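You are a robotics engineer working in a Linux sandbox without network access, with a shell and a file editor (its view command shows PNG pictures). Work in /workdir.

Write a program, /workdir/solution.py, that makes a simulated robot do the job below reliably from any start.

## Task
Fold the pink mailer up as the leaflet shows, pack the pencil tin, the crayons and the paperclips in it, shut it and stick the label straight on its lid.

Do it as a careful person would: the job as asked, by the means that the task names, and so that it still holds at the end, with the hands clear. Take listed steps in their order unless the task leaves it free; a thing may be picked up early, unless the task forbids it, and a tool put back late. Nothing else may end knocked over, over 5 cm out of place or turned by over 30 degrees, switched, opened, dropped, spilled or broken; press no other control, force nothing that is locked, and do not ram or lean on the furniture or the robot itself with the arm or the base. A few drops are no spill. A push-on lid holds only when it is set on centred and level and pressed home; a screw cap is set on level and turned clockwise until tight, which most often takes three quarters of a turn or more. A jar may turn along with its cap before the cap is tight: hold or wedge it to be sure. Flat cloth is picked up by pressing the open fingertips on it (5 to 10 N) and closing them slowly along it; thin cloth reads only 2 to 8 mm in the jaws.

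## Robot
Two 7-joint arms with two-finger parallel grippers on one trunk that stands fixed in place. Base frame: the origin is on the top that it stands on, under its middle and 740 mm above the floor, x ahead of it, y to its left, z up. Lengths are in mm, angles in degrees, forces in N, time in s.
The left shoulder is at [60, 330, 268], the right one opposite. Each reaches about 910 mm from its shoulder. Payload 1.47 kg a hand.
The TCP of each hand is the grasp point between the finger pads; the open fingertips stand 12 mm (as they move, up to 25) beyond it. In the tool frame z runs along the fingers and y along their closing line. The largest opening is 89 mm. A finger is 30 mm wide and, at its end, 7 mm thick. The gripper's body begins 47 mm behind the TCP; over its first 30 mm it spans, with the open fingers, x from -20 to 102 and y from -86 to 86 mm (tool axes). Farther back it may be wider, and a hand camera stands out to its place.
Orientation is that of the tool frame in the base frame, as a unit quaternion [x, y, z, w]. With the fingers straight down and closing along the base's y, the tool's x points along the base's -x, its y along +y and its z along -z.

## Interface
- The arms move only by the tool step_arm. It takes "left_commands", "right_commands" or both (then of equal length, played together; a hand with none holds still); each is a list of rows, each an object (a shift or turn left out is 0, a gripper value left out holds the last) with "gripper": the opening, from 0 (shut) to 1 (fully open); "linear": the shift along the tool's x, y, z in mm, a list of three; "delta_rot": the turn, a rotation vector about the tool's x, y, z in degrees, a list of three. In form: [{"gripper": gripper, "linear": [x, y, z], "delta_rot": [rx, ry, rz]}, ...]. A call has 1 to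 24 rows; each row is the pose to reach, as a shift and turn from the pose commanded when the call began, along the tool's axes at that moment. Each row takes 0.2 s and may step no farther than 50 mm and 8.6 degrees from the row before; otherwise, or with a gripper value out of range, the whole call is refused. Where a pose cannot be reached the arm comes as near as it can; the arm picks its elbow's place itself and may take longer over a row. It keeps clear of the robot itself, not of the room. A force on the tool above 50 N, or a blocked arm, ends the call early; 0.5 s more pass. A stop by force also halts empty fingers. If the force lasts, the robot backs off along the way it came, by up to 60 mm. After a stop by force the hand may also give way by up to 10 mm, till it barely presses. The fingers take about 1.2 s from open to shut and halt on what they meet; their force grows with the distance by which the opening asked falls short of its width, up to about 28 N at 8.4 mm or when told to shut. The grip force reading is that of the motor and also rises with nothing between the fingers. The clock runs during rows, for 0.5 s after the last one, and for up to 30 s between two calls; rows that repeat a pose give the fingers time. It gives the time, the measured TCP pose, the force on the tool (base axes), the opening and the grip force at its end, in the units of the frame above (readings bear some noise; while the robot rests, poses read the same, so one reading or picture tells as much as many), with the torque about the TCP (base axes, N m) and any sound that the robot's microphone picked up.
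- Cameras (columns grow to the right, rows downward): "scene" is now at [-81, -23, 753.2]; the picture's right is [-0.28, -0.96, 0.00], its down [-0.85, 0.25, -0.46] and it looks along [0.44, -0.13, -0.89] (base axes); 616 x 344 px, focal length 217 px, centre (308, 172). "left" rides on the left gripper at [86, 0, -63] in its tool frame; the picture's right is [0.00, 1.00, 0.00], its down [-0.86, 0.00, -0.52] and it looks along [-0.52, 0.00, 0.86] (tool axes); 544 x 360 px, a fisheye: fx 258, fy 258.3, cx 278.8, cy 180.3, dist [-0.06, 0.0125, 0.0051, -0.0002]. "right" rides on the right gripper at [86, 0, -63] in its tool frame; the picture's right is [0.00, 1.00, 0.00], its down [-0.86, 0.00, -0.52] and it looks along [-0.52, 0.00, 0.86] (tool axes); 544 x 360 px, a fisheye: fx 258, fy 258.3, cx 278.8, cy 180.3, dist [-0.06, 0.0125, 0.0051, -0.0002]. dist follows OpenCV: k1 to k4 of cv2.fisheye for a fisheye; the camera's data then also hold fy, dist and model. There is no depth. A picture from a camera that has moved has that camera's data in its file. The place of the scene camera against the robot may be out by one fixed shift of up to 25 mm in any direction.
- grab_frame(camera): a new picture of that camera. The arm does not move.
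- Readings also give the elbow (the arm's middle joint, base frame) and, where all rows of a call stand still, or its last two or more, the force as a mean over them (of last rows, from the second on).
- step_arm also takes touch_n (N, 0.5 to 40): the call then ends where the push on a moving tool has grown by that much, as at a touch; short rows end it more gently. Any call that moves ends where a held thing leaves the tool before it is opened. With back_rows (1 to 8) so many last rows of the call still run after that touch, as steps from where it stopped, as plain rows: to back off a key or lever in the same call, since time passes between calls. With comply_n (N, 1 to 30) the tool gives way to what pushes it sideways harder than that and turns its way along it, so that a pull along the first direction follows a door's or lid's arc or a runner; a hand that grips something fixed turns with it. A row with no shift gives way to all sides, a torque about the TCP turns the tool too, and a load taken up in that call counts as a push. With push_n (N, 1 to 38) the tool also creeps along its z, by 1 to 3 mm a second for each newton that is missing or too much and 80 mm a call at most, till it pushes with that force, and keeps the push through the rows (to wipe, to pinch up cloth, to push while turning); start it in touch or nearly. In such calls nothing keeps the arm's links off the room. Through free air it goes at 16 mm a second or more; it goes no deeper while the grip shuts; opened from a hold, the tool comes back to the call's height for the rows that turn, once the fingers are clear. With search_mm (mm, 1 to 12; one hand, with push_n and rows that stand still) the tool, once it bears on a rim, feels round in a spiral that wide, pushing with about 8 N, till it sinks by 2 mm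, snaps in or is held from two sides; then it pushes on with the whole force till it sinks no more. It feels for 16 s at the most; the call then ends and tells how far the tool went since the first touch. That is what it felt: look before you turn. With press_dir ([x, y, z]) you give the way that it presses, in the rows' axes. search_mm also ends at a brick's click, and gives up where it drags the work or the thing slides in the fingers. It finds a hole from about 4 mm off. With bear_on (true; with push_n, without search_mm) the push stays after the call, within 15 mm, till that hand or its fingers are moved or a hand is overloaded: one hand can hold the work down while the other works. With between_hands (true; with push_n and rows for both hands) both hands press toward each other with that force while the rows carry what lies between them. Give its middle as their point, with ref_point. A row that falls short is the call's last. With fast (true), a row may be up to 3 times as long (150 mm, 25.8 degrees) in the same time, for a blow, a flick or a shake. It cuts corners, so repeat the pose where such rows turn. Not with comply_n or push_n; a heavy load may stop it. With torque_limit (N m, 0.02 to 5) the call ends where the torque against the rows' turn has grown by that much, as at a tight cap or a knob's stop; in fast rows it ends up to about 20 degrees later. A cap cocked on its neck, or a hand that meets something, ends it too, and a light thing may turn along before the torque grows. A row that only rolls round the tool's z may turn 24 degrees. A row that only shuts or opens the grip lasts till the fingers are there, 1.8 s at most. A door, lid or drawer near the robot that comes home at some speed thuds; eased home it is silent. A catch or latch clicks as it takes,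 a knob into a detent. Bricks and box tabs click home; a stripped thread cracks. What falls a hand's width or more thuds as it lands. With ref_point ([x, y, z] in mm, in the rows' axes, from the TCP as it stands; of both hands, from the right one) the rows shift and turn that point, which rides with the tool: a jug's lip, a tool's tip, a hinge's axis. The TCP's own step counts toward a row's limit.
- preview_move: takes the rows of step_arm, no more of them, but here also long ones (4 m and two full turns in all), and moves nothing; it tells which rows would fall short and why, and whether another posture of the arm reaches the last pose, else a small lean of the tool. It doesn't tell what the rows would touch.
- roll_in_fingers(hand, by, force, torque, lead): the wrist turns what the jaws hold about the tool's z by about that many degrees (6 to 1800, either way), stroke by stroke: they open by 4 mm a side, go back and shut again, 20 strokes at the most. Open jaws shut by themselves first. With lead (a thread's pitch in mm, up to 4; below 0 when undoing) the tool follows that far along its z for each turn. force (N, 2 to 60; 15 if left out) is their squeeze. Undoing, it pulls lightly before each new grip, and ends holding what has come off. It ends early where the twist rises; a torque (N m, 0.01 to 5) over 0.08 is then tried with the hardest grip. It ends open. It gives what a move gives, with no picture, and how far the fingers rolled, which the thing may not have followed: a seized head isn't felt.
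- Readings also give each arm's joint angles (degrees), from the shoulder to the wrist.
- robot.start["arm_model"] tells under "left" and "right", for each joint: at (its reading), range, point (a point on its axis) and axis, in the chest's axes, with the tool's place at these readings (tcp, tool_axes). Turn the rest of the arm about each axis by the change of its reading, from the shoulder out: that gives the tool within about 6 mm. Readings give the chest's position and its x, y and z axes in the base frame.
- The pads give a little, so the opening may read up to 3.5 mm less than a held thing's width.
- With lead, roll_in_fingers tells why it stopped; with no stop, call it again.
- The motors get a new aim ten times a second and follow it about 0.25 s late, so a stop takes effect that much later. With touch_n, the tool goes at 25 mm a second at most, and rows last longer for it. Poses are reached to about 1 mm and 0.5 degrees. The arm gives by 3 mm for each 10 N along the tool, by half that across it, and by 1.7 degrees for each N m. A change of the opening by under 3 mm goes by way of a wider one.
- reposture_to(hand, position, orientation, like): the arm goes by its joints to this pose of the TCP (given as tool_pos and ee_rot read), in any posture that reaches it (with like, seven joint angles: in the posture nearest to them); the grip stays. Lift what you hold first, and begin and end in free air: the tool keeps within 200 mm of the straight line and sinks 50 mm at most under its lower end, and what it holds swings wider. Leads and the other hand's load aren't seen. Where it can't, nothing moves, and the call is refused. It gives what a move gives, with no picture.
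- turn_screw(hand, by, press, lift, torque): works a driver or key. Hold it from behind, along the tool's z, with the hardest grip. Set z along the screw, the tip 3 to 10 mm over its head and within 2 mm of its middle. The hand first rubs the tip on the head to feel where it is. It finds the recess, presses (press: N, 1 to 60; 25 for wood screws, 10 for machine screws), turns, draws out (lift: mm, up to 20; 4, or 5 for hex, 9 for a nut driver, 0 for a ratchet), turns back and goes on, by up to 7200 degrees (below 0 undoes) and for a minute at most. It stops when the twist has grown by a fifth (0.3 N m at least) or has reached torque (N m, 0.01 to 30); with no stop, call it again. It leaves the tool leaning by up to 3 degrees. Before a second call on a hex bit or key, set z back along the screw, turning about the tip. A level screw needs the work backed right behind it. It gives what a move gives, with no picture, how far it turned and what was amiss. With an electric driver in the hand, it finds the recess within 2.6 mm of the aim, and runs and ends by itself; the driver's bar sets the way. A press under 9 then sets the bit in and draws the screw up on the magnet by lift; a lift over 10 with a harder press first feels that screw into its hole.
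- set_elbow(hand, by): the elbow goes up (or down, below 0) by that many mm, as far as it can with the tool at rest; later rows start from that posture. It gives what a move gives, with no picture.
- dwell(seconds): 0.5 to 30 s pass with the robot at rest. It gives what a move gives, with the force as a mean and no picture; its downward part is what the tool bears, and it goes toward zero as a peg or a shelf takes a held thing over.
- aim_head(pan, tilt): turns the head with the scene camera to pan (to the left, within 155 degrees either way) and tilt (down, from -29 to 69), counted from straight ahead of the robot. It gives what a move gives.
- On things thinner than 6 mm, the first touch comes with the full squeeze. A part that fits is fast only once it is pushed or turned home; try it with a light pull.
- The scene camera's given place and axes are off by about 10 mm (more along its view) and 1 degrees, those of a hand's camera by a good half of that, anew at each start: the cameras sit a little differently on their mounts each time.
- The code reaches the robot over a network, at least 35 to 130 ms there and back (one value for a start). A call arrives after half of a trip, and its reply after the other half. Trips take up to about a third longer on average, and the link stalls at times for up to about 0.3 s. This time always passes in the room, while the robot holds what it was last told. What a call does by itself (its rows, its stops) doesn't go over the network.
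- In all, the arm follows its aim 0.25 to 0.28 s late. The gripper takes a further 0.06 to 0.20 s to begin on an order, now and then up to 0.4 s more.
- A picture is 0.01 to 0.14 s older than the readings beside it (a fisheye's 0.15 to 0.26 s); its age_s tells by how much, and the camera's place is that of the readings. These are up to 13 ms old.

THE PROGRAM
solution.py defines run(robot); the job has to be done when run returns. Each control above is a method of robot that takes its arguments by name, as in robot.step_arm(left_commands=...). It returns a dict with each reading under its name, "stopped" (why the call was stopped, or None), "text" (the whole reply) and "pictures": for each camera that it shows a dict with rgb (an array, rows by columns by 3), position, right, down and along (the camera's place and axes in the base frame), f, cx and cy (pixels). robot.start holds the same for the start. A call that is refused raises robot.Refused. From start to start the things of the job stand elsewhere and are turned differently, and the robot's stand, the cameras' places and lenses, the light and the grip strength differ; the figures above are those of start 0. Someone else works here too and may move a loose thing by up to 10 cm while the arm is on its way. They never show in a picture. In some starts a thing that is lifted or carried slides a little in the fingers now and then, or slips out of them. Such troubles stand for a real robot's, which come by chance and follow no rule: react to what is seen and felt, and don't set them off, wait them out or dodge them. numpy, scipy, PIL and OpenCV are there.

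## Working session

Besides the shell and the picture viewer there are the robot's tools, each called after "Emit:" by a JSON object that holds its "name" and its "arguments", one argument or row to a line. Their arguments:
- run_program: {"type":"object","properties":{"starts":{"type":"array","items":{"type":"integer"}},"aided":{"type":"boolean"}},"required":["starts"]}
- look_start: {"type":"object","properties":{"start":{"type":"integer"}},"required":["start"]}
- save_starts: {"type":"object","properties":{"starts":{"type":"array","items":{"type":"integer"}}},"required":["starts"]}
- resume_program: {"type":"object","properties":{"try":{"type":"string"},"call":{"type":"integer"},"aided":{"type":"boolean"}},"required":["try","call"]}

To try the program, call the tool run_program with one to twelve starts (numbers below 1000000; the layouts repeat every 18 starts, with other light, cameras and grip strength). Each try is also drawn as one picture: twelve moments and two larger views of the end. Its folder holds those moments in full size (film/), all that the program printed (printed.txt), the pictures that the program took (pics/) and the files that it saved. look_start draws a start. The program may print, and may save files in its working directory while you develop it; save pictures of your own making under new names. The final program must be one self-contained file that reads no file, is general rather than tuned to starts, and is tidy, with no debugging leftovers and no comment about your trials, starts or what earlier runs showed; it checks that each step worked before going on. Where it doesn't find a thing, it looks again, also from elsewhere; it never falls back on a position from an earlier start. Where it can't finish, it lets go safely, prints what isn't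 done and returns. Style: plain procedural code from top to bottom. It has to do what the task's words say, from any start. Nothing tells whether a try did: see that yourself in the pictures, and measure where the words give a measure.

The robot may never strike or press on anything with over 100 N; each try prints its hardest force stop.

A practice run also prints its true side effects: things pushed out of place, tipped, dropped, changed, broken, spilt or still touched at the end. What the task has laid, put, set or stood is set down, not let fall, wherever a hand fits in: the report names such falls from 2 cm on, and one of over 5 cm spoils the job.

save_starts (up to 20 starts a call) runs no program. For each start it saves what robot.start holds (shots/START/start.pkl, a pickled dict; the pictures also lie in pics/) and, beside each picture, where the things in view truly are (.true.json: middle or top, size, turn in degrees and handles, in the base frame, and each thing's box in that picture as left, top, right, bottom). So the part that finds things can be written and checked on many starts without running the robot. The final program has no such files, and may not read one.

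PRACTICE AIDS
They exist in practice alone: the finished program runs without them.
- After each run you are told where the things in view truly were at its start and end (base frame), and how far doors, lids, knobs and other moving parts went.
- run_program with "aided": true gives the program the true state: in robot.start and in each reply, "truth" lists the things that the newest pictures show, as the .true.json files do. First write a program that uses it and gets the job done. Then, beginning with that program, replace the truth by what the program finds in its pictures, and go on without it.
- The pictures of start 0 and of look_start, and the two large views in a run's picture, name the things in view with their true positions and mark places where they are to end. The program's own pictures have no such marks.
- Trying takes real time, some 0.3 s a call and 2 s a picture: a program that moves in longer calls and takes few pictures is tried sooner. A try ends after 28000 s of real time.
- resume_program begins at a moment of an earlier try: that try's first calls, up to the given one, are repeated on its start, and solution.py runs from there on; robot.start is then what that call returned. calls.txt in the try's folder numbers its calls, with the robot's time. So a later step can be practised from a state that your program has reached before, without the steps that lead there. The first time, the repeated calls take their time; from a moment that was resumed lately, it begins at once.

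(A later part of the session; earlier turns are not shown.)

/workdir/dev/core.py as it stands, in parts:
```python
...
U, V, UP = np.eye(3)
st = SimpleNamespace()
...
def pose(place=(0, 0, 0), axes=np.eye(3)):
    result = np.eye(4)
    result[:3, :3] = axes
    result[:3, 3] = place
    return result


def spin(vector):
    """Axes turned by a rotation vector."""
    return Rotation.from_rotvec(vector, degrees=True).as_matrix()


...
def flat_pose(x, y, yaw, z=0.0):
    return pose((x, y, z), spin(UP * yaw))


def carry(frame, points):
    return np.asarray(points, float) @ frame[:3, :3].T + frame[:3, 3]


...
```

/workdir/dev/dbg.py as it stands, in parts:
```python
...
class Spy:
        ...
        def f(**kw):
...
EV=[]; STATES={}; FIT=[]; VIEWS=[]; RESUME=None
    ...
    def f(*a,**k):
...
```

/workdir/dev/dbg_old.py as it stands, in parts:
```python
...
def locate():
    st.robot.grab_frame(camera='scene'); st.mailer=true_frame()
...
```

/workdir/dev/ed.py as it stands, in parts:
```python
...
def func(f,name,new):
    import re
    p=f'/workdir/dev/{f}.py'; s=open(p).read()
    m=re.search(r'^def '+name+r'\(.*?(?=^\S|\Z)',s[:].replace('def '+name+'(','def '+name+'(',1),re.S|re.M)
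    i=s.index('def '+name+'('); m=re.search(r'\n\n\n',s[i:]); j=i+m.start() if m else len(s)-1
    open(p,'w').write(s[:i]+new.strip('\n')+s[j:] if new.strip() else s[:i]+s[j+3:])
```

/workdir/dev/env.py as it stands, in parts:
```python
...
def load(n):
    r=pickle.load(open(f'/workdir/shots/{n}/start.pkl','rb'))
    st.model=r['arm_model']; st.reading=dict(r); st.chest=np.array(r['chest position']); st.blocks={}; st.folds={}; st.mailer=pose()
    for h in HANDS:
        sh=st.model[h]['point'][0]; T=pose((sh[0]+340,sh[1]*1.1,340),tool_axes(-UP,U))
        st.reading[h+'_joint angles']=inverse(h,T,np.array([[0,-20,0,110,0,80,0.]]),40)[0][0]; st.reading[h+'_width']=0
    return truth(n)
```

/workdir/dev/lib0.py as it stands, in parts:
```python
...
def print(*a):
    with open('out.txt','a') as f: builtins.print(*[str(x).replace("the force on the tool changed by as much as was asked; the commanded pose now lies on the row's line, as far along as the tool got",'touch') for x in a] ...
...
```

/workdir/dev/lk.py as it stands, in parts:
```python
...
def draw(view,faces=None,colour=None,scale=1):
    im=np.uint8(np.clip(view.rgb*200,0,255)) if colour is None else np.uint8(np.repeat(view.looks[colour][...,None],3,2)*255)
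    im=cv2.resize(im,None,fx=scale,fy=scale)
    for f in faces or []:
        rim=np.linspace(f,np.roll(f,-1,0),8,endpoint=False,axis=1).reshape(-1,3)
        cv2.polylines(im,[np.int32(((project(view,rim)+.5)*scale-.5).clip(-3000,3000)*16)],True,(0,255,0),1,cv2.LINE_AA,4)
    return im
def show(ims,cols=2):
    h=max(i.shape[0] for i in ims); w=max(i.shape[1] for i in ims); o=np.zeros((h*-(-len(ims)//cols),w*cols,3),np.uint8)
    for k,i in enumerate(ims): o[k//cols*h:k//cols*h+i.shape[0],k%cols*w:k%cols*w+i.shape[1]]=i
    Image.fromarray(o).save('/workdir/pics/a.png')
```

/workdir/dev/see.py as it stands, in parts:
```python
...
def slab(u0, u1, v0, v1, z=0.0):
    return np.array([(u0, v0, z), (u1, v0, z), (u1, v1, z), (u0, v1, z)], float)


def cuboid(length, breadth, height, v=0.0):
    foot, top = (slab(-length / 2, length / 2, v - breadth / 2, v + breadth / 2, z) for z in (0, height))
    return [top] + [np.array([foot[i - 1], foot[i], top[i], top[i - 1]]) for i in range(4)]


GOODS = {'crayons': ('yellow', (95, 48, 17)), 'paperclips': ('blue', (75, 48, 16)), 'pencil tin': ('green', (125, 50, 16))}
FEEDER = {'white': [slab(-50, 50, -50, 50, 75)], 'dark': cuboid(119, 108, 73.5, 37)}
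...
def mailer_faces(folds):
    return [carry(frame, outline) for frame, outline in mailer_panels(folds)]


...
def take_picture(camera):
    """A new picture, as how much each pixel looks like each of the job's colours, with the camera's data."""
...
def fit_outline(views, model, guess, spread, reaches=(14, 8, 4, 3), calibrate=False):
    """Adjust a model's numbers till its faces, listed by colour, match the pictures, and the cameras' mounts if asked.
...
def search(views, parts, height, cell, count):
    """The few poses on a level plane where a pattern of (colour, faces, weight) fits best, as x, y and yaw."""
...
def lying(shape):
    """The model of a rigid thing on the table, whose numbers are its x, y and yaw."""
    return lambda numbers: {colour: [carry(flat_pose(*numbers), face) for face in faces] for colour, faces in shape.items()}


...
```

```bash
cd /workdir; grep -v "EXTRA {'heard': 'click\|overbend\|feel_edge" runs/076_start112/out.txt | cut -c1-140 | awk 'NR<26 || /STOP|thud/ || f; /pack |plan_grasp crayo.*66 d/{f=1}' | uniq | head -110
```

```text
#9 14s spot maile ok q0.96 d(-2,-1,0.2)  
#29 49s spot maile ok q0.96 d(-1,1,0.1)  
#29 49s spot crayo ok q0.96 e(0,0,-1) d(-1,1,0.1)  
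#29 49s spot paper ok q0.89 e(1,1,-1) d(-1,1,0.1)  
#29 49s spot penci ok q0.96 e(1,0,-1) d(-1,1,0.1)  
#29 49s spot label ok q0.79 e(2,-0,-0) d(-1,1,0.1)  
#29 49s turn_blank  290,190,61 d(-1,1,0.1)  
#29 49s choose_workplace 1 380,160,90 gap-2 d(-1,1,0.1)  
#29 49s plan_grasp crayo right lean12 66 ASIDE335,-204 d(-1,1,0.1)  
#35 66s spot crayo ok q0.98 e(1,-0,-0) d(-1,1,0.2)  
#46 83s spot crayo ok q0.82 e(1,-1,-0) d(-1,1,0.2)  
#52 88s spot maile ok q0.95 d(-1,1,0.1)  
#52 88s plan_grasp penci right lean12 66 ASIDE213,-126 d(-1,1,0.1)  
#58 98s spot penci ok q0.97 e(0,1,-0) d(-1,1,0.2)  
#69 115s spot penci ok q0.76 e(1,1,0) d(-1,1,0.1)  
#75 121s spot maile ok q0.93 d(-1,1,0.1)  
#75 121s plan_grasp penci left lean20 66 ASIDE334,543 d(-1,1,0.1)  
#81 132s spot penci ok q0.99 e(1,1,0) d(-1,1,0.1)  
#94 157s spot penci ok q0.87 e(1,-2,0) d(-1,1,0.1)  
#100 163s spot maile ok q0.94 d(-1,1,0.1)  
#109 179s spot maile ok q0.95 d(-0,1,0.2)  R[-1.7,-1.1,31.0]
  #120 STOP stopped in row 4 (right hand): the force on the tool passed its limit at 50 N (the readings are from after the stop); the comman
#122 201s prise left NO d(0,7,0.9)  
#134 217s spot maile ok q0.95 d(-1,1,-0.0)  
#134 217s choose_workplace 1 380,160,90 gap24 d(-1,1,-0.0)  
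  #155 STOP stopped in row 4 (right hand): the force on the tool passed its limit at 50 N (the readings are from after the stop); the comman
  #190 STOP stopped in row 3 (right hand): the force on the tool passed its limit at 50 N (the readings are from after the stop); the comman
  #224 STOP stopped in row 4 (right hand): the force on the tool passed its limit at 50 N (the readings are from after the stop); the comman
  #258 STOP stopped in row 4 (right hand): the force on the tool passed its limit at 50 N (the readings are from after the stop); the comman
  #433 STOP stopped in row 4 (right hand): the held thing left the tool; the commanded pose is now the measured one
#482 839s spot crayo ok q0.99 e(1,-0,-0) d(-1,2,0.1)  
#495 863s pack crayo at[33.  4. 12.] yaw90 tilt0 d(1,1,0.5)  
#495 863s plan_grasp paper right lean28 66 d(1,1,0.5)  
#501 869s spot paper ok q0.80 e(0,0,-0) d(1,1,0.4)  
#513 892s pack paper at[-31.   1.  11.] yaw90 tilt0 d(1,1,0.5)  
#513 892s plan_grasp penci left lean12 66 ASIDE290,474 d(1,1,0.5)  
#521 906s spot penci ok q0.47 e(1,-2,0) d(1,1,0.4)  
#532 922s spot penci ok q0.87 e(2,0,0) d(1,1,0.5)  
#532 922s plan_grasp penci left lean12 66 d(1,1,0.5)  
#538 929s spot penci ok q0.49 e(2,2,0) d(1,1,0.5)  
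#551 952s pack penci at[ 36. -12.  28.] yaw-179 tilt0 d(-0,-2,1.3)  
#558 960s see_mailer -1 q0.92 <> d(-0,2,-0.2)  
#561 968s take_front_wall 1 d(-0,-1,-0.1)  
#568 977s see_mailer -1 q0.95 <> d(0,2,-0.0)  
#578 1001s crease_tuck_flap -1 d(0,2,-0.0) T74 
#590 1031s see_mailer -1 q0.93 <-w96> d(-0,2,0.3) L-1 -w99 
#598 1048s take_front_wall -1 d(-0,-0,0.1) T65 
#608 1072s see_mailer 1 q0.85 <+w96> d(1,2,0.3) L-1 +w100 
  #621 STOP stopped in row 2 (right hand): the held thing left the tool; the commanded pose is now the measured one
  #627 STOP stopped in row 3 (right hand): the held thing left the tool; the commanded pose is now the measured one
#631 1110s lower_lid -1 d(0,-1,1.3) L72 T114 L[0.5,0.2,11.3] R[-1.5,3.6,6.2]
#639 1122s press_lid_home -1 d(1,-2,1.3) T103 +t85 +i95 +w89 
#650 1136s see_mailer -1 q0.99 <l82> d(0,2,-0.1) L82 T97 
Stopped: the lid did not go home. Not done: shutting it, sticking the label on.
end 1145 real 1681 cpu 74
```

```bash
cd /workdir && cat dev/lg.py | head -30; python dev/lg.py 076_start112 103 122 | cut -c1-200; python dev/lg.py 076_start112 536 551 | cut -c1-200
```

```text
"""python dev/lg.py run_dir from to : calls with tip positions in the mailer frame"""
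import sys,pickle,numpy as np
sys.path.insert(0,'/workdir'); import solution as S
from scipy.spatial.transform import Rotation as R
d='/workdir/runs/'+sys.argv[1]; L=pickle.load(open(d+'/log.pkl','rb')); EV,ST=pickle.load(open(d+'/ev.pkl','rb'))
a,b=int(sys.argv[2]),int(sys.argv[3]); J=len(sys.argv)>4; last={}
for n,name,kw,r in L:
    tr={S.SH[t['name'].replace('pink mailer ','')]:t['now'] for t in r.get('truth',[]) if t['name'].replace('pink mailer ','') in S.SH}
    ch=' '.join(f'{k}{v:.0f}' for k,v in tr.items() if abs(v-last.get(k,0))>1.5); last.update({k:v for k,v in tr.items() if abs(v-last.get(k,0))>1.5})
    if not a<=n<=b or name=='grab_frame': continue
    M=[e for e in EV if e['n']<=n][-1]['mailer']; out=''
    hs=[h for h in S.HANDS if h+'_commands' in kw or kw.get('hand')==h]
    for h in hs:
        T=S.pose(r[h+'_tool_pos'],R.from_quat(r[h+'_ee_rot']).as_matrix()); w=r[h+'_width']; tip=S.carry(np.linalg.inv(M)@T,(0,0,S.tip_reach(min(w,89))))
        F=M[:3,:3].T@r.get(h+'_mean force',r[h+'_contact_force'])
        out+=f"{h[0].upper()} tip{tip.round(1).tolist()} w{w:.0f} F{F.round(1).tolist()}".replace(', ',',')+(' '+str(np.round(r[h+'_joint angles']).astype(int).tolist()).replace(', ',',') if J else '')
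    print(n,name[:4],f"{r['time']:.0f}",out,' '.join(k for k in kw if k.endswith('_n')),ch,(r.get('stopped') or '')[:40],r.get('heard',''))
103 step 171 R tip[13.8,51.4,12.9] w0 F[0.2,-0.2,-1.0]    
104 step 173 R tip[15.1,52.2,9.8] w0 F[-3.8,-1.5,22.4] comply_n push_n   
105 step 175 L tip[205.7,-10.8,327.9] w89 F[0.0,0.1,0.0]    
106 repo 178 L tip[30.8,-109.3,113.5] w89 F[-0.1,-0.9,0.2]    
107 dwel 179     
110 step 181 L tip[29.2,-107.9,35.2] w89 F[-0.2,0.4,0.0]    
111 step 183 L tip[28.1,-108.4,9.4] w89 F[-0.7,-0.5,-0.7] touch_n   
112 step 184 L tip[28.6,-104.8,6.3] w89 F[-0.5,0.5,-0.5]    
113 step 185 L tip[28.2,-101.9,6.5] w89 F[-0.8,0.6,0.2]    
114 step 186 L tip[28.2,-99.2,4.2] w89 F[0.4,0.0,-0.3]    
115 step 188 L tip[28.5,-98.1,4.5] w89 F[-0.1,0.2,0.1]    
116 step 189 L tip[28.2,-96.9,3.3] w89 F[0.0,0.1,0.1]    
117 step 190 L tip[28.3,-97.1,3.1] w89 F[-0.1,0.0,1.9]    
118 step 192 L tip[27.9,-92.9,3.4] w89 F[-1.3,-2.2,1.9]    
119 step 194 L tip[28.3,-92.3,4.8] w89 F[-0.6,-9.3,-0.3]    
120 step 195 L tip[28.8,-89.9,3.9] w89 F[0.3,-11.3,-0.4]   stopped in row 4 (right hand): the force 
121 step 200 L tip[30.3,-65.2,50.0] w89 F[0.0,-0.1,-0.0]    
122 step 201 L tip[29.8,-102.8,38.4] w89 F[-0.2,-0.0,0.7]    
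536 dwel 929     
539 step 931 L tip[364.0,38.1,49.6] w67 F[0.1,0.4,1.1]    
540 step 933 L tip[356.7,40.3,10.9] w67 F[0.4,-1.0,0.1] touch_n   
541 step 935 L tip[355.7,40.9,7.1] w50 F[0.1,-0.0,0.2]    
542 step 937 L tip[376.3,34.8,115.1] w50 F[0.6,0.5,-1.5]    
543 repo 939 L tip[220.0,-48.4,214.8] w50 F[-0.8,0.5,-0.9]    
544 repo 941 L tip[-7.6,-9.9,155.6] w50 F[1.0,0.6,-0.6]    
545 step 943 L tip[-8.3,-9.7,119.8] w50 F[0.0,0.2,0.0]    
546 step 947 L tip[-8.6,-10.4,38.2] w50 F[0.5,-0.0,-0.3] touch_n L-0 stopped in row 3 (left hand): the force  
547 step 948 L tip[-9.2,-10.5,40.5] w59 F[0.3,0.5,0.3]    
548 step 950 L tip[-9.0,-10.0,65.4] w59 F[0.4,-0.3,-0.3]    
549 step 951 L tip[-8.5,-9.5,191.2] w59 F[-0.3,-0.4,0.4]    
550 dwel 952     
```

```bash
cd /workdir && cat > /tmp/q.py <<'E'
import sys,pickle,numpy as np
sys.path.insert(0,'/workdir'); import solution as S
from scipy.spatial.transform import Rotation as R
L=pickle.load(open('/workdir/runs/076_start112/log.pkl','rb'))
for n,name,kw,r in L:
    if (103<=n<=122 or 138<=n<=155 or 275<=n<=296) and name!='grab_frame':
        print(n,name[:4],round(r['time']),'R',r['right_tool_pos'],r.get('right_mean force',r['right_contact_force']),r['right_wrist_torque'], np.round(r['right_joint angles']) if n in(104,280) else '')
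E
python /tmp/q.py; sed -n 20,60p runs/076_start112/out.txt | cut -c1-110 | grep -v "spot\|choose"
```

```text
103 step 171 R [246.3, 217.1, 34.2] [0.3, 0.1, -1.0] [0.03, -0.01, 0.02] 
104 step 173 R [246.1, 218.5, 31.1] [-0.52, -4.07, 22.41] [-0.09, 0.0, -0.02] [  31.   38.   39.  118.  -89.   20. -101.]
105 step 175 R [246.1, 218.5, 31.0] [0.0, -2.33, 30.49] [-0.07, 0.0, 0.07] 
106 repo 178 R [246.1, 218.5, 31.0] [-1.0, -2.8, 30.8] [-0.12, -0.01, 0.01] 
107 dwel 179 R [246.1, 218.5, 31.0] [0.14, -2.01, 31.01] [-0.13, 0.01, 0.0] 
110 step 181 R [246.1, 218.5, 31.0] [0.3, -1.3, 30.2] [-0.09, 0.01, -0.02] 
111 step 183 R [246.1, 218.5, 31.0] [-0.1, -2.5, 31.2] [-0.11, 0.0, 0.01] 
112 step 184 R [246.1, 218.5, 31.0] [0.1, -1.8, 30.7] [-0.12, 0.02, 0.01] 
113 step 185 R [246.1, 218.5, 31.0] [0.6, -2.3, 30.3] [-0.08, -0.01, -0.01] 
114 step 186 R [246.1, 218.5, 31.0] [-0.6, -1.2, 31.2] [-0.1, 0.02, 0.02] 
115 step 188 R [246.1, 218.5, 31.0] [0.2, -2.18, 30.73] [-0.11, 0.03, 0.0] 
116 step 189 R [246.1, 218.5, 31.0] [-0.01, -2.01, 30.4] [-0.1, 0.03, 0.03] 
117 step 190 R [246.1, 218.5, 31.0] [0.17, -2.32, 30.62] [-0.1, 0.01, 0.0] 
118 step 192 R [246.1, 218.5, 31.0] [-0.13, -2.09, 30.78] [-0.09, 0.02, 0.02] 
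119 step 194 R [245.9, 218.6, 31.0] [0.06, -1.93, 30.26] [-0.09, 0.03, -0.02] 
120 step 195 R [245.7, 218.9, 31.6] [-0.58, -1.83, 29.51] [-0.01, -0.02, 0.03] 
121 step 200 R [245.3, 218.5, 31.5] [-1.24, -0.34, 1.78] [0.02, 0.03, -0.01] 
122 step 201 R [245.4, 218.5, 31.5] [-0.4, -0.5, 1.5] [-0.01, 0.04, 0.02] 
138 step 229 R [241.6, 223.2, 30.9] [-0.45, -3.88, 22.93] [-0.12, 0.0, 0.03] 
139 step 231 R [241.6, 223.2, 30.9] [0.33, -2.03, 29.67] [-0.12, -0.02, 0.0] 
140 repo 234 R [241.6, 223.3, 30.9] [0.8, -1.3, 29.2] [-0.07, 0.0, 0.0] 
141 dwel 235 R [241.6, 223.3, 30.9] [0.4, -1.75, 29.38] [-0.08, 0.02, -0.01] 
144 step 237 R [241.6, 223.3, 30.9] [0.6, -1.2, 29.5] [-0.1, -0.01, 0.01] 
145 step 238 R [241.6, 223.3, 30.9] [0.0, -1.1, 28.5] [-0.06, -0.01, 0.0] 
146 step 240 R [241.6, 223.3, 30.9] [1.5, -2.3, 29.9] [-0.1, -0.01, 0.0] 
147 step 240 R [241.6, 223.4, 30.9] [0.3, -2.0, 29.1] [-0.06, 0.01, -0.04] 
148 step 242 R [241.6, 223.4, 30.9] [0.1, -1.5, 30.2] [-0.08, 0.02, 0.02] 
149 step 243 R [241.6, 223.4, 30.9] [0.6, -1.7, 29.58] [-0.09, 0.01, 0.01] 
150 step 244 R [241.6, 223.4, 30.9] [0.2, -1.88, 29.4] [-0.09, 0.01, 0.01] 
151 step 246 R [241.6, 223.4, 30.9] [0.0, -1.55, 29.35] [-0.07, 0.03, 0.01] 
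152 step 247 R [241.6, 223.4, 30.9] [0.6, -1.51, 29.63] [-0.07, -0.01, 0.0] 
153 step 249 R [241.6, 223.4, 30.9] [0.51, -1.65, 29.79] [-0.09, -0.02, -0.01] 
154 step 251 R [241.6, 223.4, 30.9] [0.63, -1.59, 29.48] [-0.07, 0.01, 0.02] 
155 step 252 R [241.0, 223.7, 31.4] [-0.66, -7.44, 36.2] [-0.01, 0.02, 0.0] 
275 step 457 R [277.6, 161.4, 42.9] [-1.0, 0.0, -0.1] [-0.02, -0.01, 0.03] 
276 step 458 R [278.0, 160.9, 67.9] [-0.1, 0.5, 0.2] [0.02, 0.01, 0.04] 
277 step 459 R [276.5, 71.5, 156.9] [-0.2, 0.1, -0.2] [0.01, -0.02, -0.02] 
278 step 461 R [277.2, 71.7, 157.2] [0.25, -0.2, -0.24] [0.03, 0.03, 0.0] 
279 step 465 R [277.2, 71.8, 157.2] [0.2, -0.3, 0.2] [0.01, -0.01, -0.01] 
280 dwel 470 R [277.2, 71.7, 157.2] [0.0, -0.06, 0.08] [-0.01, 0.0, -0.03] [ 99. -10. -40. 148.  25.  18. 126.]
281 step 473 R [277.3, 71.7, 157.2] [0.2, 0.34, -0.15] [-0.01, -0.01, -0.02] 
282 repo 474 R [360.3, 82.5, 161.3] [0.0, 0.2, -0.4] [0.04, -0.02, -0.01] 
283 step 476 R [360.2, 81.7, 34.2] [0.5, 1.3, 0.0] [0.02, 0.0, 0.0] 
284 step 478 R [359.7, 82.3, 30.7] [-1.21, -1.42, 8.82] [-0.07, 0.0, -0.01] 
285 step 480 R [359.7, 82.3, 30.7] [-1.34, -1.12, 10.31] [-0.1, 0.02, -0.01] 
286 step 481 R [359.7, 82.4, 30.7] [-1.6, -1.4, 11.2] [-0.12, 0.04, -0.01] 
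287 step 482 R [359.7, 82.4, 30.7] [-0.9, -0.5, 10.5] [-0.07, 0.06, -0.02] 
288 step 484 R [359.7, 82.4, 30.7] [-1.23, -0.88, 10.5] [-0.11, 0.04, -0.02] 
289 repo 485 R [359.7, 82.4, 30.7] [-1.5, -1.2, 10.1] [-0.07, 0.05, 0.0] 
290 repo 486 R [359.7, 82.4, 30.7] [-1.6, -1.1, 10.8] [-0.14, 0.0, 0.02] 
291 repo 489 R [359.7, 82.4, 30.7] [-0.9, -1.3, 10.1] [-0.12, 0.03, 0.0] 
292 step 490 R [359.7, 82.4, 30.7] [-1.2, -1.7, 9.6] [-0.05, 0.0, 0.01] 
293 step 492 R [359.8, 82.4, 30.7] [-1.05, -0.91, 10.04] [-0.08, 0.04, -0.03] 
294 step 494 R [358.8, 80.0, 50.2] [0.8, 0.9, 0.2] [0.01, 0.01, 0.03] 
295 step 495 R [357.7, 79.3, 154.9] [0.4, -0.1, -0.3] [0.02, 0.0, 0.02] 
296 repo 497 R [470.3, -21.6, 263.4] [0.0, 0.2, 0.3] [-0.01, 0.02, 0.0] 
  #120 STOP stopped in row 4 (right hand): the force on the tool passed its limit at 50 N (the readings are fr
#120 195s feel_edge left bite9 z0.7 d(0,5,0.7)  L[0.3,-11.3,-0.4] R[-1.9,-0.4,29.5]
#122 201s prise left NO d(0,7,0.9)  
  #155 STOP stopped in row 4 (right hand): the force on the tool passed its limit at 50 N (the readings are fr
#155 252s feel_edge left bite11 z0.3 d(-0,4,0.7)  L[1.8,-11.2,0.2] R[-6.9,-2.9,36.2]
#157 258s prise left NO d(-0,10,0.8)  
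#189 308s feel_edge left bite13 z5.2 d(0,3,0.6) F4 L[1.7,-13.1,-0.4] R[-1.1,0.6,29.0]
  #190 STOP stopped in row 3 (right hand): the force on the tool passed its limit at 50 N (the readings are fr
#192 313s prise left NO d(2,7,0.8) F1 R[-1.5,-0.6,30.7]
  #224 STOP stopped in row 4 (right hand): the force on the tool passed its limit at 50 N (the readings are fr
#224 362s feel_edge left bite13 z3.2 d(-0,7,0.7)  L[2.6,-14.3,-0.5] R[-3.2,1.0,32.4]
#226 368s prise left NO d(-1,13,0.7)  R[0.2,1.2,2.1]
  #258 STOP stopped in row 4 (right hand): the force on the tool passed its limit at 50 N (the readings are fr
#259 419s feel_edge left bite12 z2.2 d(1,6,0.4)  R[-4.3,-1.5,24.4]
#261 424s prise left ok d(1,6,0.4) F19 R[-2.1,-0.8,29.8]
#265 433s raise_front_wall 1 d(1,1,0.2) F89 L[0.1,1.9,5.8]
#268 441s move_to_workplace 1 d(1,0,0.5)  L[-0.4,1.3,3.9]
#273 454s overbend left d(1,43,0.3) z62 tilt71 F20 B71 L[3.3,-2.6,0.1] R[-1.8,1.3,22.5]
#280 470s overbend left d(4,-3,-0.3) F139 B29 -fe-6 +fe-6 L[-0.0,0.8,4.3]
#300 498s see_mailer -1 q0.85 <b28> d(-0,2,-0.1) F80 -fe-1 +fe-1 L[-0.9,2.2,31.1]
#311 517s see_mailer -1 q0.82 <b67> d(0,2,-0.1) B67 L[-0.9,1.6,30.3]
#334 558s see_mailer -1 q0.89! <b102> d(0,1,-0.1) F63 B100 -be-74 +be-41 L[-0.4,0.5,29.5]
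#339 575s overbend right d(0,-0,0.2) B82 -be156 L[0.2,0.2,29.5] R[-0.4,-0.9,0.4]
#343 589s overbend right d(0,-0,0.2) F73 -fe149 -be90 L[0.2,0.2,29.6] R[-0.2,0.4,0.4]
#349 595s see_mailer -1 q0.77 <b82> d(0,2,-0.5) -fe86 L[-0.0,0.0,29.6]
#349 595s fold_ears_at -1 d(0,2,-0.5)  L[-0.0,0.0,29.6]
#359 619s overbend left d(0,2,-0.3) +be155 L[0.2,-0.8,0.4] R[-0.9,2.3,29.7]
```

```bash
cd /workdir && cat > /tmp/q.py <<'E'
import sys,pickle,numpy as np,glob
for d in sorted(glob.glob('/workdir/runs/06[2-9]_*')+glob.glob('/workdir/runs/07[0-26]_*')):
    try: EV,ST=pickle.load(open(d+'/ev.pkl','rb'))
    except Exception: continue
    out=[]
    for i,e in enumerate(EV):
        if e['tag'].startswith('raise_front'): break
        if e['tag'].startswith('feel_edge'):
            h=e['tag'].split()[1]; o='left' if h=='right' else 'right'; p=EV[i+1]
            out.append(f"{e['tag'].split()[2][4:]}/{e['tag'].split()[3]} P{-e['F'][h][1]:.0f} H{e['F'][o][1]:.0f} s{e['err'][1]:.0f}>{p['err'][1]:.0f} {p['tag'].split()[-1]}" if e['err'] and p['err'] else '?')
    n=int(d.split('start')[1]); print(d[14:17],n,f'L{n%18}',' | '.join(out),end=' ;; ')
E
python /tmp/q.py
```

```text
062 14 L14 8/z2.6 P13 H-0 s0>0 ok ;; 062 37 L1 9/z2.1 P14 H1 s1>1 ok ;; 062 38 L2 6/z1.0 P14 H3 s0>1 ok ;; 062 41 L5 6/z1.7 P12 H3 s0>1 ok ;; 062 42 L6 6/z1.5 P12 H2 s-1>-1 ok ;; 062 45 L9 4/z-2.7 P14 H1 s1>1 NO | 11/z3.3 P13 H1 s1>1 ok ;; 062 46 L10 6/z2.6 P12 H-1 s-1>-0 ok ;; 062 48 L12 7/z0.7 P11 H-1 s-1>0 ok ;; 062 49 L13 7/z1.4 P11 H1 s1>1 ok ;; 062 52 L16 7/z1.0 P13 H2 s-1>-0 ok ;; 062 53 L17 7/z0.3 P11 H2 s-0>0 ok ;; 062 7 L7 6/z0.5 P12 H2 s0>1 ok ;; 063 54 L0 6/z1.4 P11 H1 s-0>0 ok ;; 063 55 L1 7/z1.4 P13 H1 s-1>-0 ok ;; 063 60 L6 8/z0.6 P12 H2 s0>0 ok ;; 063 63 L9 7/z-3.3 P14 H2 s1>2 NO | 9/z1.7 P13 H1 s1>2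 ok ;; 063 64 L10 8/z2.3 P12 H-0 s0>1 ok ;; 063 65 L11 6/z2.4 P11 H-0 s-1>-0 ok ;; 063 66 L12 9/z2.1 P11 H0 s0>1 ok ;; 063 67 L13 10/z0.3 P12 H-2 s4>10 NO | 12/z1.6 P14 H1 s3>3 ok ;; 063 70 L16 7/z1.1 P12 H2 s-1>-0 ok ;; 063 71 L17 7/z1.5 P13 H1 s-0>-0 ok ;; 065 74 L2 6/z1.3 P15 H4 s0>0 ok ;; 065 76 L4  ;; 065 77 L5 7/z1.3 P16 H3 s-1>-0 ok ;; 065 78 L6 7/z0.2 P12 H1 s1>1 ok ;; 065 80 L8 9/z1.5 P12 H2 s1>1 ok ;; 065 81 L9 3/z-1.8 P12 H1 s-1>-1 ok ;; 065 83 L11 6/z1.0 P12 H-5 s1>7 NO | 9/z2.2 P13 H2 s0>1 ok ;; 065 85 L13 6/z2.0 P11 H-1 s-2>1 ok ;; 065 86 L14 7/z1.0 P11 H-0 s-0>1 ok ;; 065 89 L17 10/z1.9 P12 H1 s2>2 ok ;; 066 15 L15  ;; 066 33 L15  ;; 067 15 L15  ;; 068 15 L15  ;; 068 51 L15  ;; 069 69 L15 6/z0.9 P12 H1 s-0>1 ok ;; 069 87 L15 6/z2.2 P13 H1 s1>2 ok ;; 069 88 L16 9/z0.4 P13 H3 s0>1 ok ;; 069 94 L4 8/z0.9 P11 H-1 s-0>1 ok ;; 070 15 L15 6/z1.7 P15 H3 s0>1 ok ;; 070 19 L1 7/z2.2 P12 H2 s-1>-0 ok ;; 070 21 L3 7/z1.8 P11 H1 s-0>-0 ok ;; 070 33 L15 6/z1.3 P14 H1 s-0>2 NO | 6/z1.2 P14 H2 s2>16 ok | 8/z1.8 P14 H2 s2>3 ok ;; 071 15 L15 9/z0.9 P12 H1 s1>1 ok ;; 071 21 L3 8/z0.8 P11 H1 s-0>0 ok ;; 071 34 L16 7/z1.5 P14 H2 s-1>-0 ok ;; 071 51 L15 10/z1.3 P13 H1 s2>3 ok ;; 072 15 L15 10/z2.2 P14 H1 s1>1 ok ;; 072 25 L7 6/z1.1 P12 H1 s1>1 ok ;; 072 27 L9 7/z1.2 P11 H1 s-1>-1 ok ;; 072 28 L10 8/z2.7 P12 H-1 s0>1 ok ;; 072 30 L12 6/z2.8 P11 H-1 s-1>-0 ok ;; 072 33 L15 7/z1.4 P12 H1 s-1>-1 ok ;; 072 36 L0 1/z-0.1 P11 H1 s-1>-0 NO | 12/z1.7 P13 H-0 s0>0 ok ;; 072 69 L15  ;; 076 105 L15 7/z1.2 P12 H-0 s-1>-0 ok ;; 076 112 L4 9/z0.7 P11 H-0 s5>7 NO | 11/z0.3 P11 H-3 s4>10 NO | 13/z5.2 P13 H1 s3>7 NO | 13/z3.2 P14 H1 s7>13 NO | 12/z2.2 P0 H-2 s6>6 ok ;; 076 15 L15 9/z2.5 P12 H1 s1>2 ok ;; 076 69 L15 10/z0.9 P13 H1 s1>2 ok ;; 
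```

```bash
cd /workdir && cat > /tmp/q.py <<'E'
import sys,pickle,numpy as np,glob,re
n=0
for d in sorted(glob.glob('/workdir/runs/06[1-9]_*')+glob.glob('/workdir/runs/07[0-26]_*')):
    try: EV,ST=pickle.load(open(d+'/ev.pkl','rb'))
    except Exception: continue
    out=[]
    for i,e in enumerate(EV):
        m=re.match(r'pack (\w+) at\[(.*)\] yaw(\S+) tilt(\S+)',e['tag'])
        if m:
            n+=1; p=np.array(m[2].split(),float); want={'crayo':(31,5),'paper':(-31,2),'penci':(8*np.sign(p[0]),-10)}[m[1]]
            if abs(p[:2]-want).max()>6 or float(m[4])>2: out.append(e['tag'])
        m=re.match(r'plan_grasp (\w+) (\w+) lean(\d+) \d+ ASIDE(\S+),(\S+)',e['tag'])
        if m:
            nx=[x for x in EV[i+1:i+4] if x['tag'].startswith('spot '+m[1])]
            if len(nx)>1 and nx[1]['n']-nx[0]['n']>9:
                t=[v for k,v in nx[1]['truth'].items() if k[:5]==m[1]][0]; er=np.array(t['centre'][:2])-(float(m[4]),float(m[5]))
                if np.linalg.norm(er)>10 and int(m[3])<30: out.append(f"aside {m[1]} lean{m[3]} {er.round()}")
    if out: print(d[14:],out)
print(n)
E
python /tmp/q.py; grep -l thud runs/0[67]*/out.txt; ls runs/076_start112/look*.pkl | tail -14 | xargs -n1 basename | tr '\n' ' '
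```

```text
062_start48 ['aside penci lean28 [12. -6.]']
062_start49 ['aside penci lean12 [-55.   5.]']
063_start54 ['aside paper lean28 [5. 9.]']
063_start67 ['aside penci lean28 [-59.   6.]']
065_start85 ['aside penci lean28 [-57.   4.]']
070_start15 ['aside paper lean19 [-6.  9.]']
071_start15 ['aside paper lean12 [-15.  27.]', 'aside penci lean12 [-96.   5.]']
071_start21 ['aside crayo lean20 [ 14. -40.]']
071_start51 ['aside penci lean12 [-30.  -6.]']
072_start69 ['aside penci lean12 [-589.  202.]']
076_start105 ['aside paper lean28 [-21.  30.]']
076_start112 ['pack penci at[ 36. -12.  28.] yaw-179 tilt0']
076_start15 ['aside paper lean28 [-12.  33.]']
076_start69 ['aside paper lean28 [-20.  33.]']
137
runs/060_start1/out.txt
runs/060_start5/out.txt
runs/060_start8/out.txt
runs/061_start5/out.txt
runs/071_start21/out.txt
runs/072_start69/out.txt
runs/076_start15/out.txt
look475.pkl look482.pkl look495.pkl look501.pkl look513.pkl look521.pkl look532.pkl look538.pkl look551.pkl look558.pkl look568.pkl look590.pkl look608.pkl look650.pkl 
```

```bash
cd /workdir && cat > /tmp/q.py <<'E'
import sys; sys.path.insert(0,'/workdir/dev'); from lk import *
ims=[]
for n in (521,538,551):
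    vs=lk('076_start112',n); ims.append(draw(vs[0]))
show(ims,3)
L=pickle.load(open('/workdir/runs/076_start112/log.pkl','rb'))
for n,name,kw,r in L:
    if 540<=n<=547 or 484<=n<=491: 
        h='left' if n>500 else 'right'; print(n,name[:4],r[h+'_width'],r[h+'_grip_force'],r[h+'_wrist_torque'],r[h+'_contact_force'],r[h+'_tool_pos'])
E
python /tmp/q.py; grep -B3 -A3 thud runs/076_start15/out.txt runs/071_start21/out.txt | cut -c1-150
```

```text
484 step 66.5 0.1 [0.01, -0.01, -0.01] [-0.3, -0.1, 0.2] [335.7, -203.4, 30.2]
485 step 47.9 27.1 [-0.02, -0.01, 0.01] [-0.1, 1.1, -1.3] [335.8, -203.4, 30.4]
486 step 47.9 27.3 [0.02, -0.03, -0.01] [0.2, 0.5, -0.3] [357.4, -214.4, 137.7]
487 repo 47.9 27.4 [-0.02, -0.02, 0.01] [-0.2, -0.4, -1.4] [395.0, -43.3, 222.0]
488 repo 47.9 27.6 [0.04, -0.02, -0.01] [0.3, -0.3, -0.5] [352.8, 150.6, 157.1]
489 step 47.9 27.0 [0.05, -0.04, 0.01] [-0.8, 0.1, -1.1] [353.6, 152.1, 122.6]
490 step 47.9 26.7 [0.08, 0.0, 0.01] [-1.3, 0.0, 0.5] [354.4, 153.9, 33.8]
491 step 59.2 0.2 [-0.01, 0.01, -0.01] [-0.5, -0.3, 0.6] [354.5, 153.0, 33.8]
540 step 66.6 0.0 [-0.01, 0.01, 0.0] [1.0, 0.5, 0.1] [291.5, 477.9, 29.8]
541 step 49.7 26.7 [-0.03, 0.02, 0.01] [0.2, 0.1, -0.1] [291.1, 477.5, 29.3]
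542 step 49.7 27.3 [0.06, -0.03, -0.01] [-0.5, 0.6, -1.5] [295.8, 498.5, 137.3]
543 repo 49.7 27.1 [0.0, -0.02, 0.03] [-0.4, -0.8, -0.9] [393.4, 343.0, 237.0]
544 repo 49.7 26.6 [-0.06, 0.0, 0.03] [-0.7, 1.0, -0.6] [369.2, 109.4, 177.6]
545 step 49.7 27.2 [-0.06, 0.0, 0.0] [-0.2, 0.0, 0.0] [369.1, 108.7, 141.8]
546 step 49.7 27.4 [-0.07, -0.07, 0.04] [0.0, 0.5, -0.3] [369.8, 108.4, 60.1]
547 step 59.1 0.0 [0.01, -0.02, -0.01] [-0.5, 0.2, 0.0] [369.7, 108.2, 60.9]
runs/076_start15/out.txt-#529 973s spot penci ok q0.83 e(-1,1,-0) d(-0,2,0.3)  
runs/076_start15/out.txt-#529 973s plan_grasp penci right lean12 66 d(-0,2,0.3)  
runs/076_start15/out.txt-#535 979s spot penci ok q0.87 e(-2,1,-0) d(-0,2,0.3)  
runs/076_start15/out.txt:  #539 EXTRA {'heard': 'thud'}
runs/076_start15/out.txt-#541 988s spot penci ok q0.87 e(1,-0,-1) d(-0,2,0.3)  
runs/076_start15/out.txt-#541 988s plan_grasp penci right lean12 66 d(-0,2,0.3)  
runs/076_start15/out.txt-#547 994s spot penci ok q0.88 e(2,-0,-0) d(-0,2,0.3)  
--
runs/071_start21/out.txt-#314 563s spot crayo ok q0.92 e(-0,-1,-0) d(0,1,0.1)  
runs/071_start21/out.txt-#314 563s plan_grasp crayo left lean12 66 d(0,1,0.1)  
runs/071_start21/out.txt-#320 578s spot crayo ok q0.87 e(-0,-1,-1) d(0,1,0.1)  
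runs/071_start21/out.txt:  #325 EXTRA {'heard': 'thud'}
runs/071_start21/out.txt-  #325 STOP stopped (left hand): the held thing left the tool; the commanded pose is now the measured one
runs/071_start21/out.txt-#328 594s spot crayo ok q0.60 e(1,1,-0) d(0,1,0.1)  
runs/071_start21/out.txt-#328 594s plan_grasp crayo left lean12 66 d(0,1,0.1)  
```

View /workdir/pics/a.png

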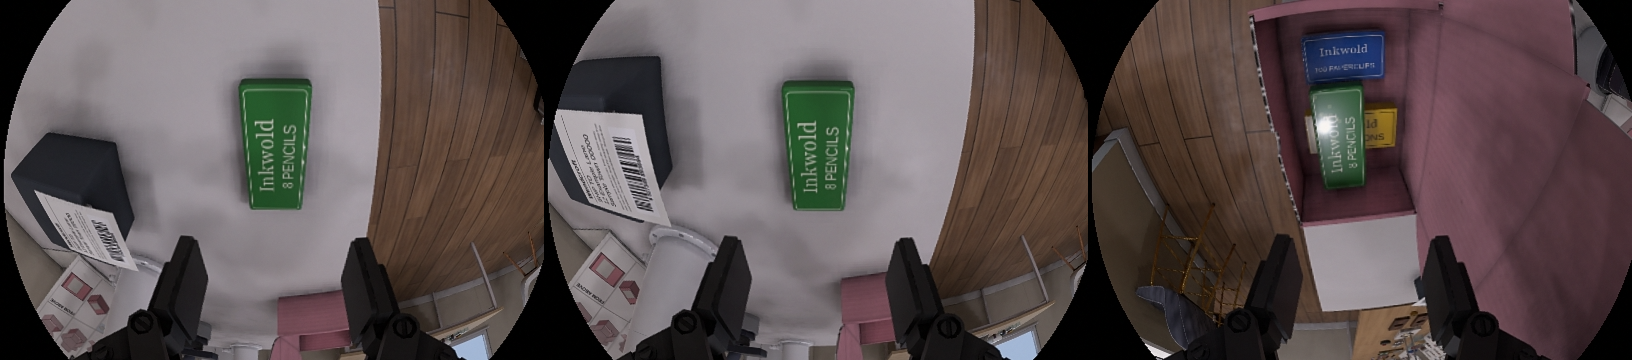

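```bash
cd /workdir && cat dev/ed.py && cat > /tmp/e.py <<'E'
import sys; sys.path.insert(0,'dev'); from ed import *
func('job','spot','''def locate(views, shape, guesses, turns=(0,), reaches=(8, 5, 3), calibrate=False):
    """The pose of a shape near the first guess at which it fits, and how well it does; that is 0 if there is none."""
    for guess in guesses:
        fits = [fit_outline(views, lying(shape), guess + (0, 0, turn), (40, 40, 20), reaches, calibrate) for turn in turns]
        numbers, share = max(fits, key=lambda fit: fit[1])
        if share > 0.45:
            return flat_pose(*numbers), share
    return pose(), 0


def locate_goods(name, views):
    """The same for one of the goods. After a fall, it may lie on another one, or stand on its side or its end."""
    colour, size = GOODS[name]
    stances = pose(), pose(20 * UP), pose(size[1] / 2 * UP, spin(90 * U)), pose(size[0] / 2 * UP, spin(90 * V))
    best = pose(), 0
    for stance, trust, turns in zip(stances, (1, 0.75, 0.7, 0.7), ((0,), (0,), (0, -20, 20), (0, 45, 90, 135))):
        if best[1] < trust:
            faces = sorted((carry(stance, face) for face in cuboid(*size)), key=lambda face: -face[:, 2].min())
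            place, share = locate(views, {colour: faces}, search(views, [(colour, faces[:1], 1)], faces[0][0, 2], 5, 3), turns)
            if share * trust > max(best[1], 0.45):
                best = place @ stance, share * trust
    return best


def spot(name, views, calibrate=False):
    """Look for the flat mailer, the label on its feeder or one of the goods in some pictures; tell whether it is there."""
    if name == 'mailer':
        guesses = search(views, [('pink', mailer_faces({}), 1)], 2, 8, 1)
        place, share = locate(views, {'pink': mailer_faces({})}, guesses, reaches=(16, 10, 6, 4, 3), calibrate=calibrate)
        if share:
            st.mailer = place
        return share > 0
    if name == 'label':
        rim = [slab(-59, 59, 52, 91), slab(-59, -52, -25, 52), slab(52, 59, -25, 52)]
        guesses = search(views, [('white', FEEDER['white'], 0.4), ('dark', rim, 0.6)], 75, 5, 6)
        (place, share), corners = locate(views, FEEDER, guesses, (0, 90, 180, 270)), np.vstack(sum(FEEDER.values(), []))
    else:
        (place, share), corners = locate_goods(name, views), np.vstack(cuboid(*GOODS[name][1]))
    if share:
        st.places[name] = place
        st.blocks[name] = place @ pose((corners.max(0) + corners.min(0)) / 2), np.ptp(corners, axis=0) / 2, 0
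    return share > 0
''')
E
python /tmp/e.py; ./b core see job dbg; cat > dev/t6.py <<'E'
import sys,json; sys.path.insert(0,'/workdir/dev'); from lk import *
import time
lk('076_start112',475); P='/workdir/runs/075_start112/pics/'
def pic(f):
    d=json.load(open(P+f+'.json')); d['rgb']=np.array(Image.open(P+f+'.png'))[...,:3]; st.robot.shots=[d]; v=take_picture(f.split('_')[1]); v.rgb=d['rgb']/200; return v
st.reading=pickle.load(open('/workdir/runs/076_start112/look100.pkl','rb'))['reading']
ims=[]
for fs in (['396_right'],['402_right','403_scene'],['412_scene','413_left','414_right'],['418_scene','419_left','420_right'],['424_scene','425_left','426_right']):
    vs=[pic(f) for f in fs]
    if fs[0]!='424_scene':
        for v in vs: v.robot=v.robot[:27]
    t=time.time(); p,s=S.locate_goods('crayons',vs); print(fs[0],p[:3,3].round(),p[:3,2].round(2),round(s,2),round(time.time()-t,1))
    ims.append(draw(vs[-1],[carry(p,f) for f in cuboid(95,48,17)]))
show(ims,3)
E
python dev/t6.py
```

```text
def rep(f,a,b,n=1):
    p=f'/workdir/dev/{f}.py'; s=open(p).read()
    assert s.count(a)>=1, ('missing',a)
    assert n!=1 or s.count(a)==1, ('many',a)
    open(p,'w').write(s.replace(a,b))
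def func(f,name,new):
    import re
    p=f'/workdir/dev/{f}.py'; s=open(p).read()
    m=re.search(r'^def '+name+r'\(.*?(?=^\S|\Z)',s[:].replace('def '+name+'(','def '+name+'(',1),re.S|re.M)
    i=s.index('def '+name+'('); m=re.search(r'\n\n\n',s[i:]); j=i+m.start() if m else len(s)-1
    open(p,'w').write(s[:i]+new.strip('\n')+s[j:] if new.strip() else s[:i]+s[j+3:])
04:06:56
396_right [ 344. -185.    0.] [0. 0. 1.] 0.55 1.3
402_right [0. 0. 0.] [0. 0. 1.] 0 1.4
412_scene [401. -38.  47.] [-0.99  0.12  0.  ] 0.48 1.9
418_scene [379. -45.  48.] [1.   0.03 0.  ] 0.58 1.8
424_scene [379. -43.  48.] [1.   0.05 0.  ] 0.51 1.9
```

```bash
cd /workdir && sed -i 's/if share \* trust > max(best\[1\], 0.45):/if share * trust > max(best[1], 0.42):/' dev/job.py && ./b core see job dbg && cat > dev/t7.py <<'E'
import sys,json,glob,os; sys.path.insert(0,'/workdir/dev'); from lk import *
n=bad=0
for d in sys.argv[1:]:
    try: EV,ST=pickle.load(open(d+'/ev.pkl','rb'))
    except Exception: continue
    for e in EV:
        t=e['tag'].split()
        if t[0]=='spot' and t[1] in('crayo','paper','penci') and e['n']>33 and os.path.exists(f"{d}/look{e['n']:03d}.pkl"):
            name=[k for k in GOODS if k[:5]==t[1]][0]
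            if float(t[3][1:])>0.78: continue
            vs=lk(d[5:],e['n']); p,s=S.locate_goods(name,vs); n+=1
            if s and p[2,3]>1: bad+=1; print(d[5:],e['n'],e['tag'],len(vs),p[:3,3].round(),round(s,2),np.round(e['truth'][name]['centre']),flush=True)
print(n,bad)
E
ls -d runs/06[35]_* runs/069_* runs/07[0-26]_* | OMP_NUM_THREADS=1 xargs -P2 -n24 python dev/t7.py 2>&1 | tail -40
```

```text
04:07:13
19 0
50 0
```

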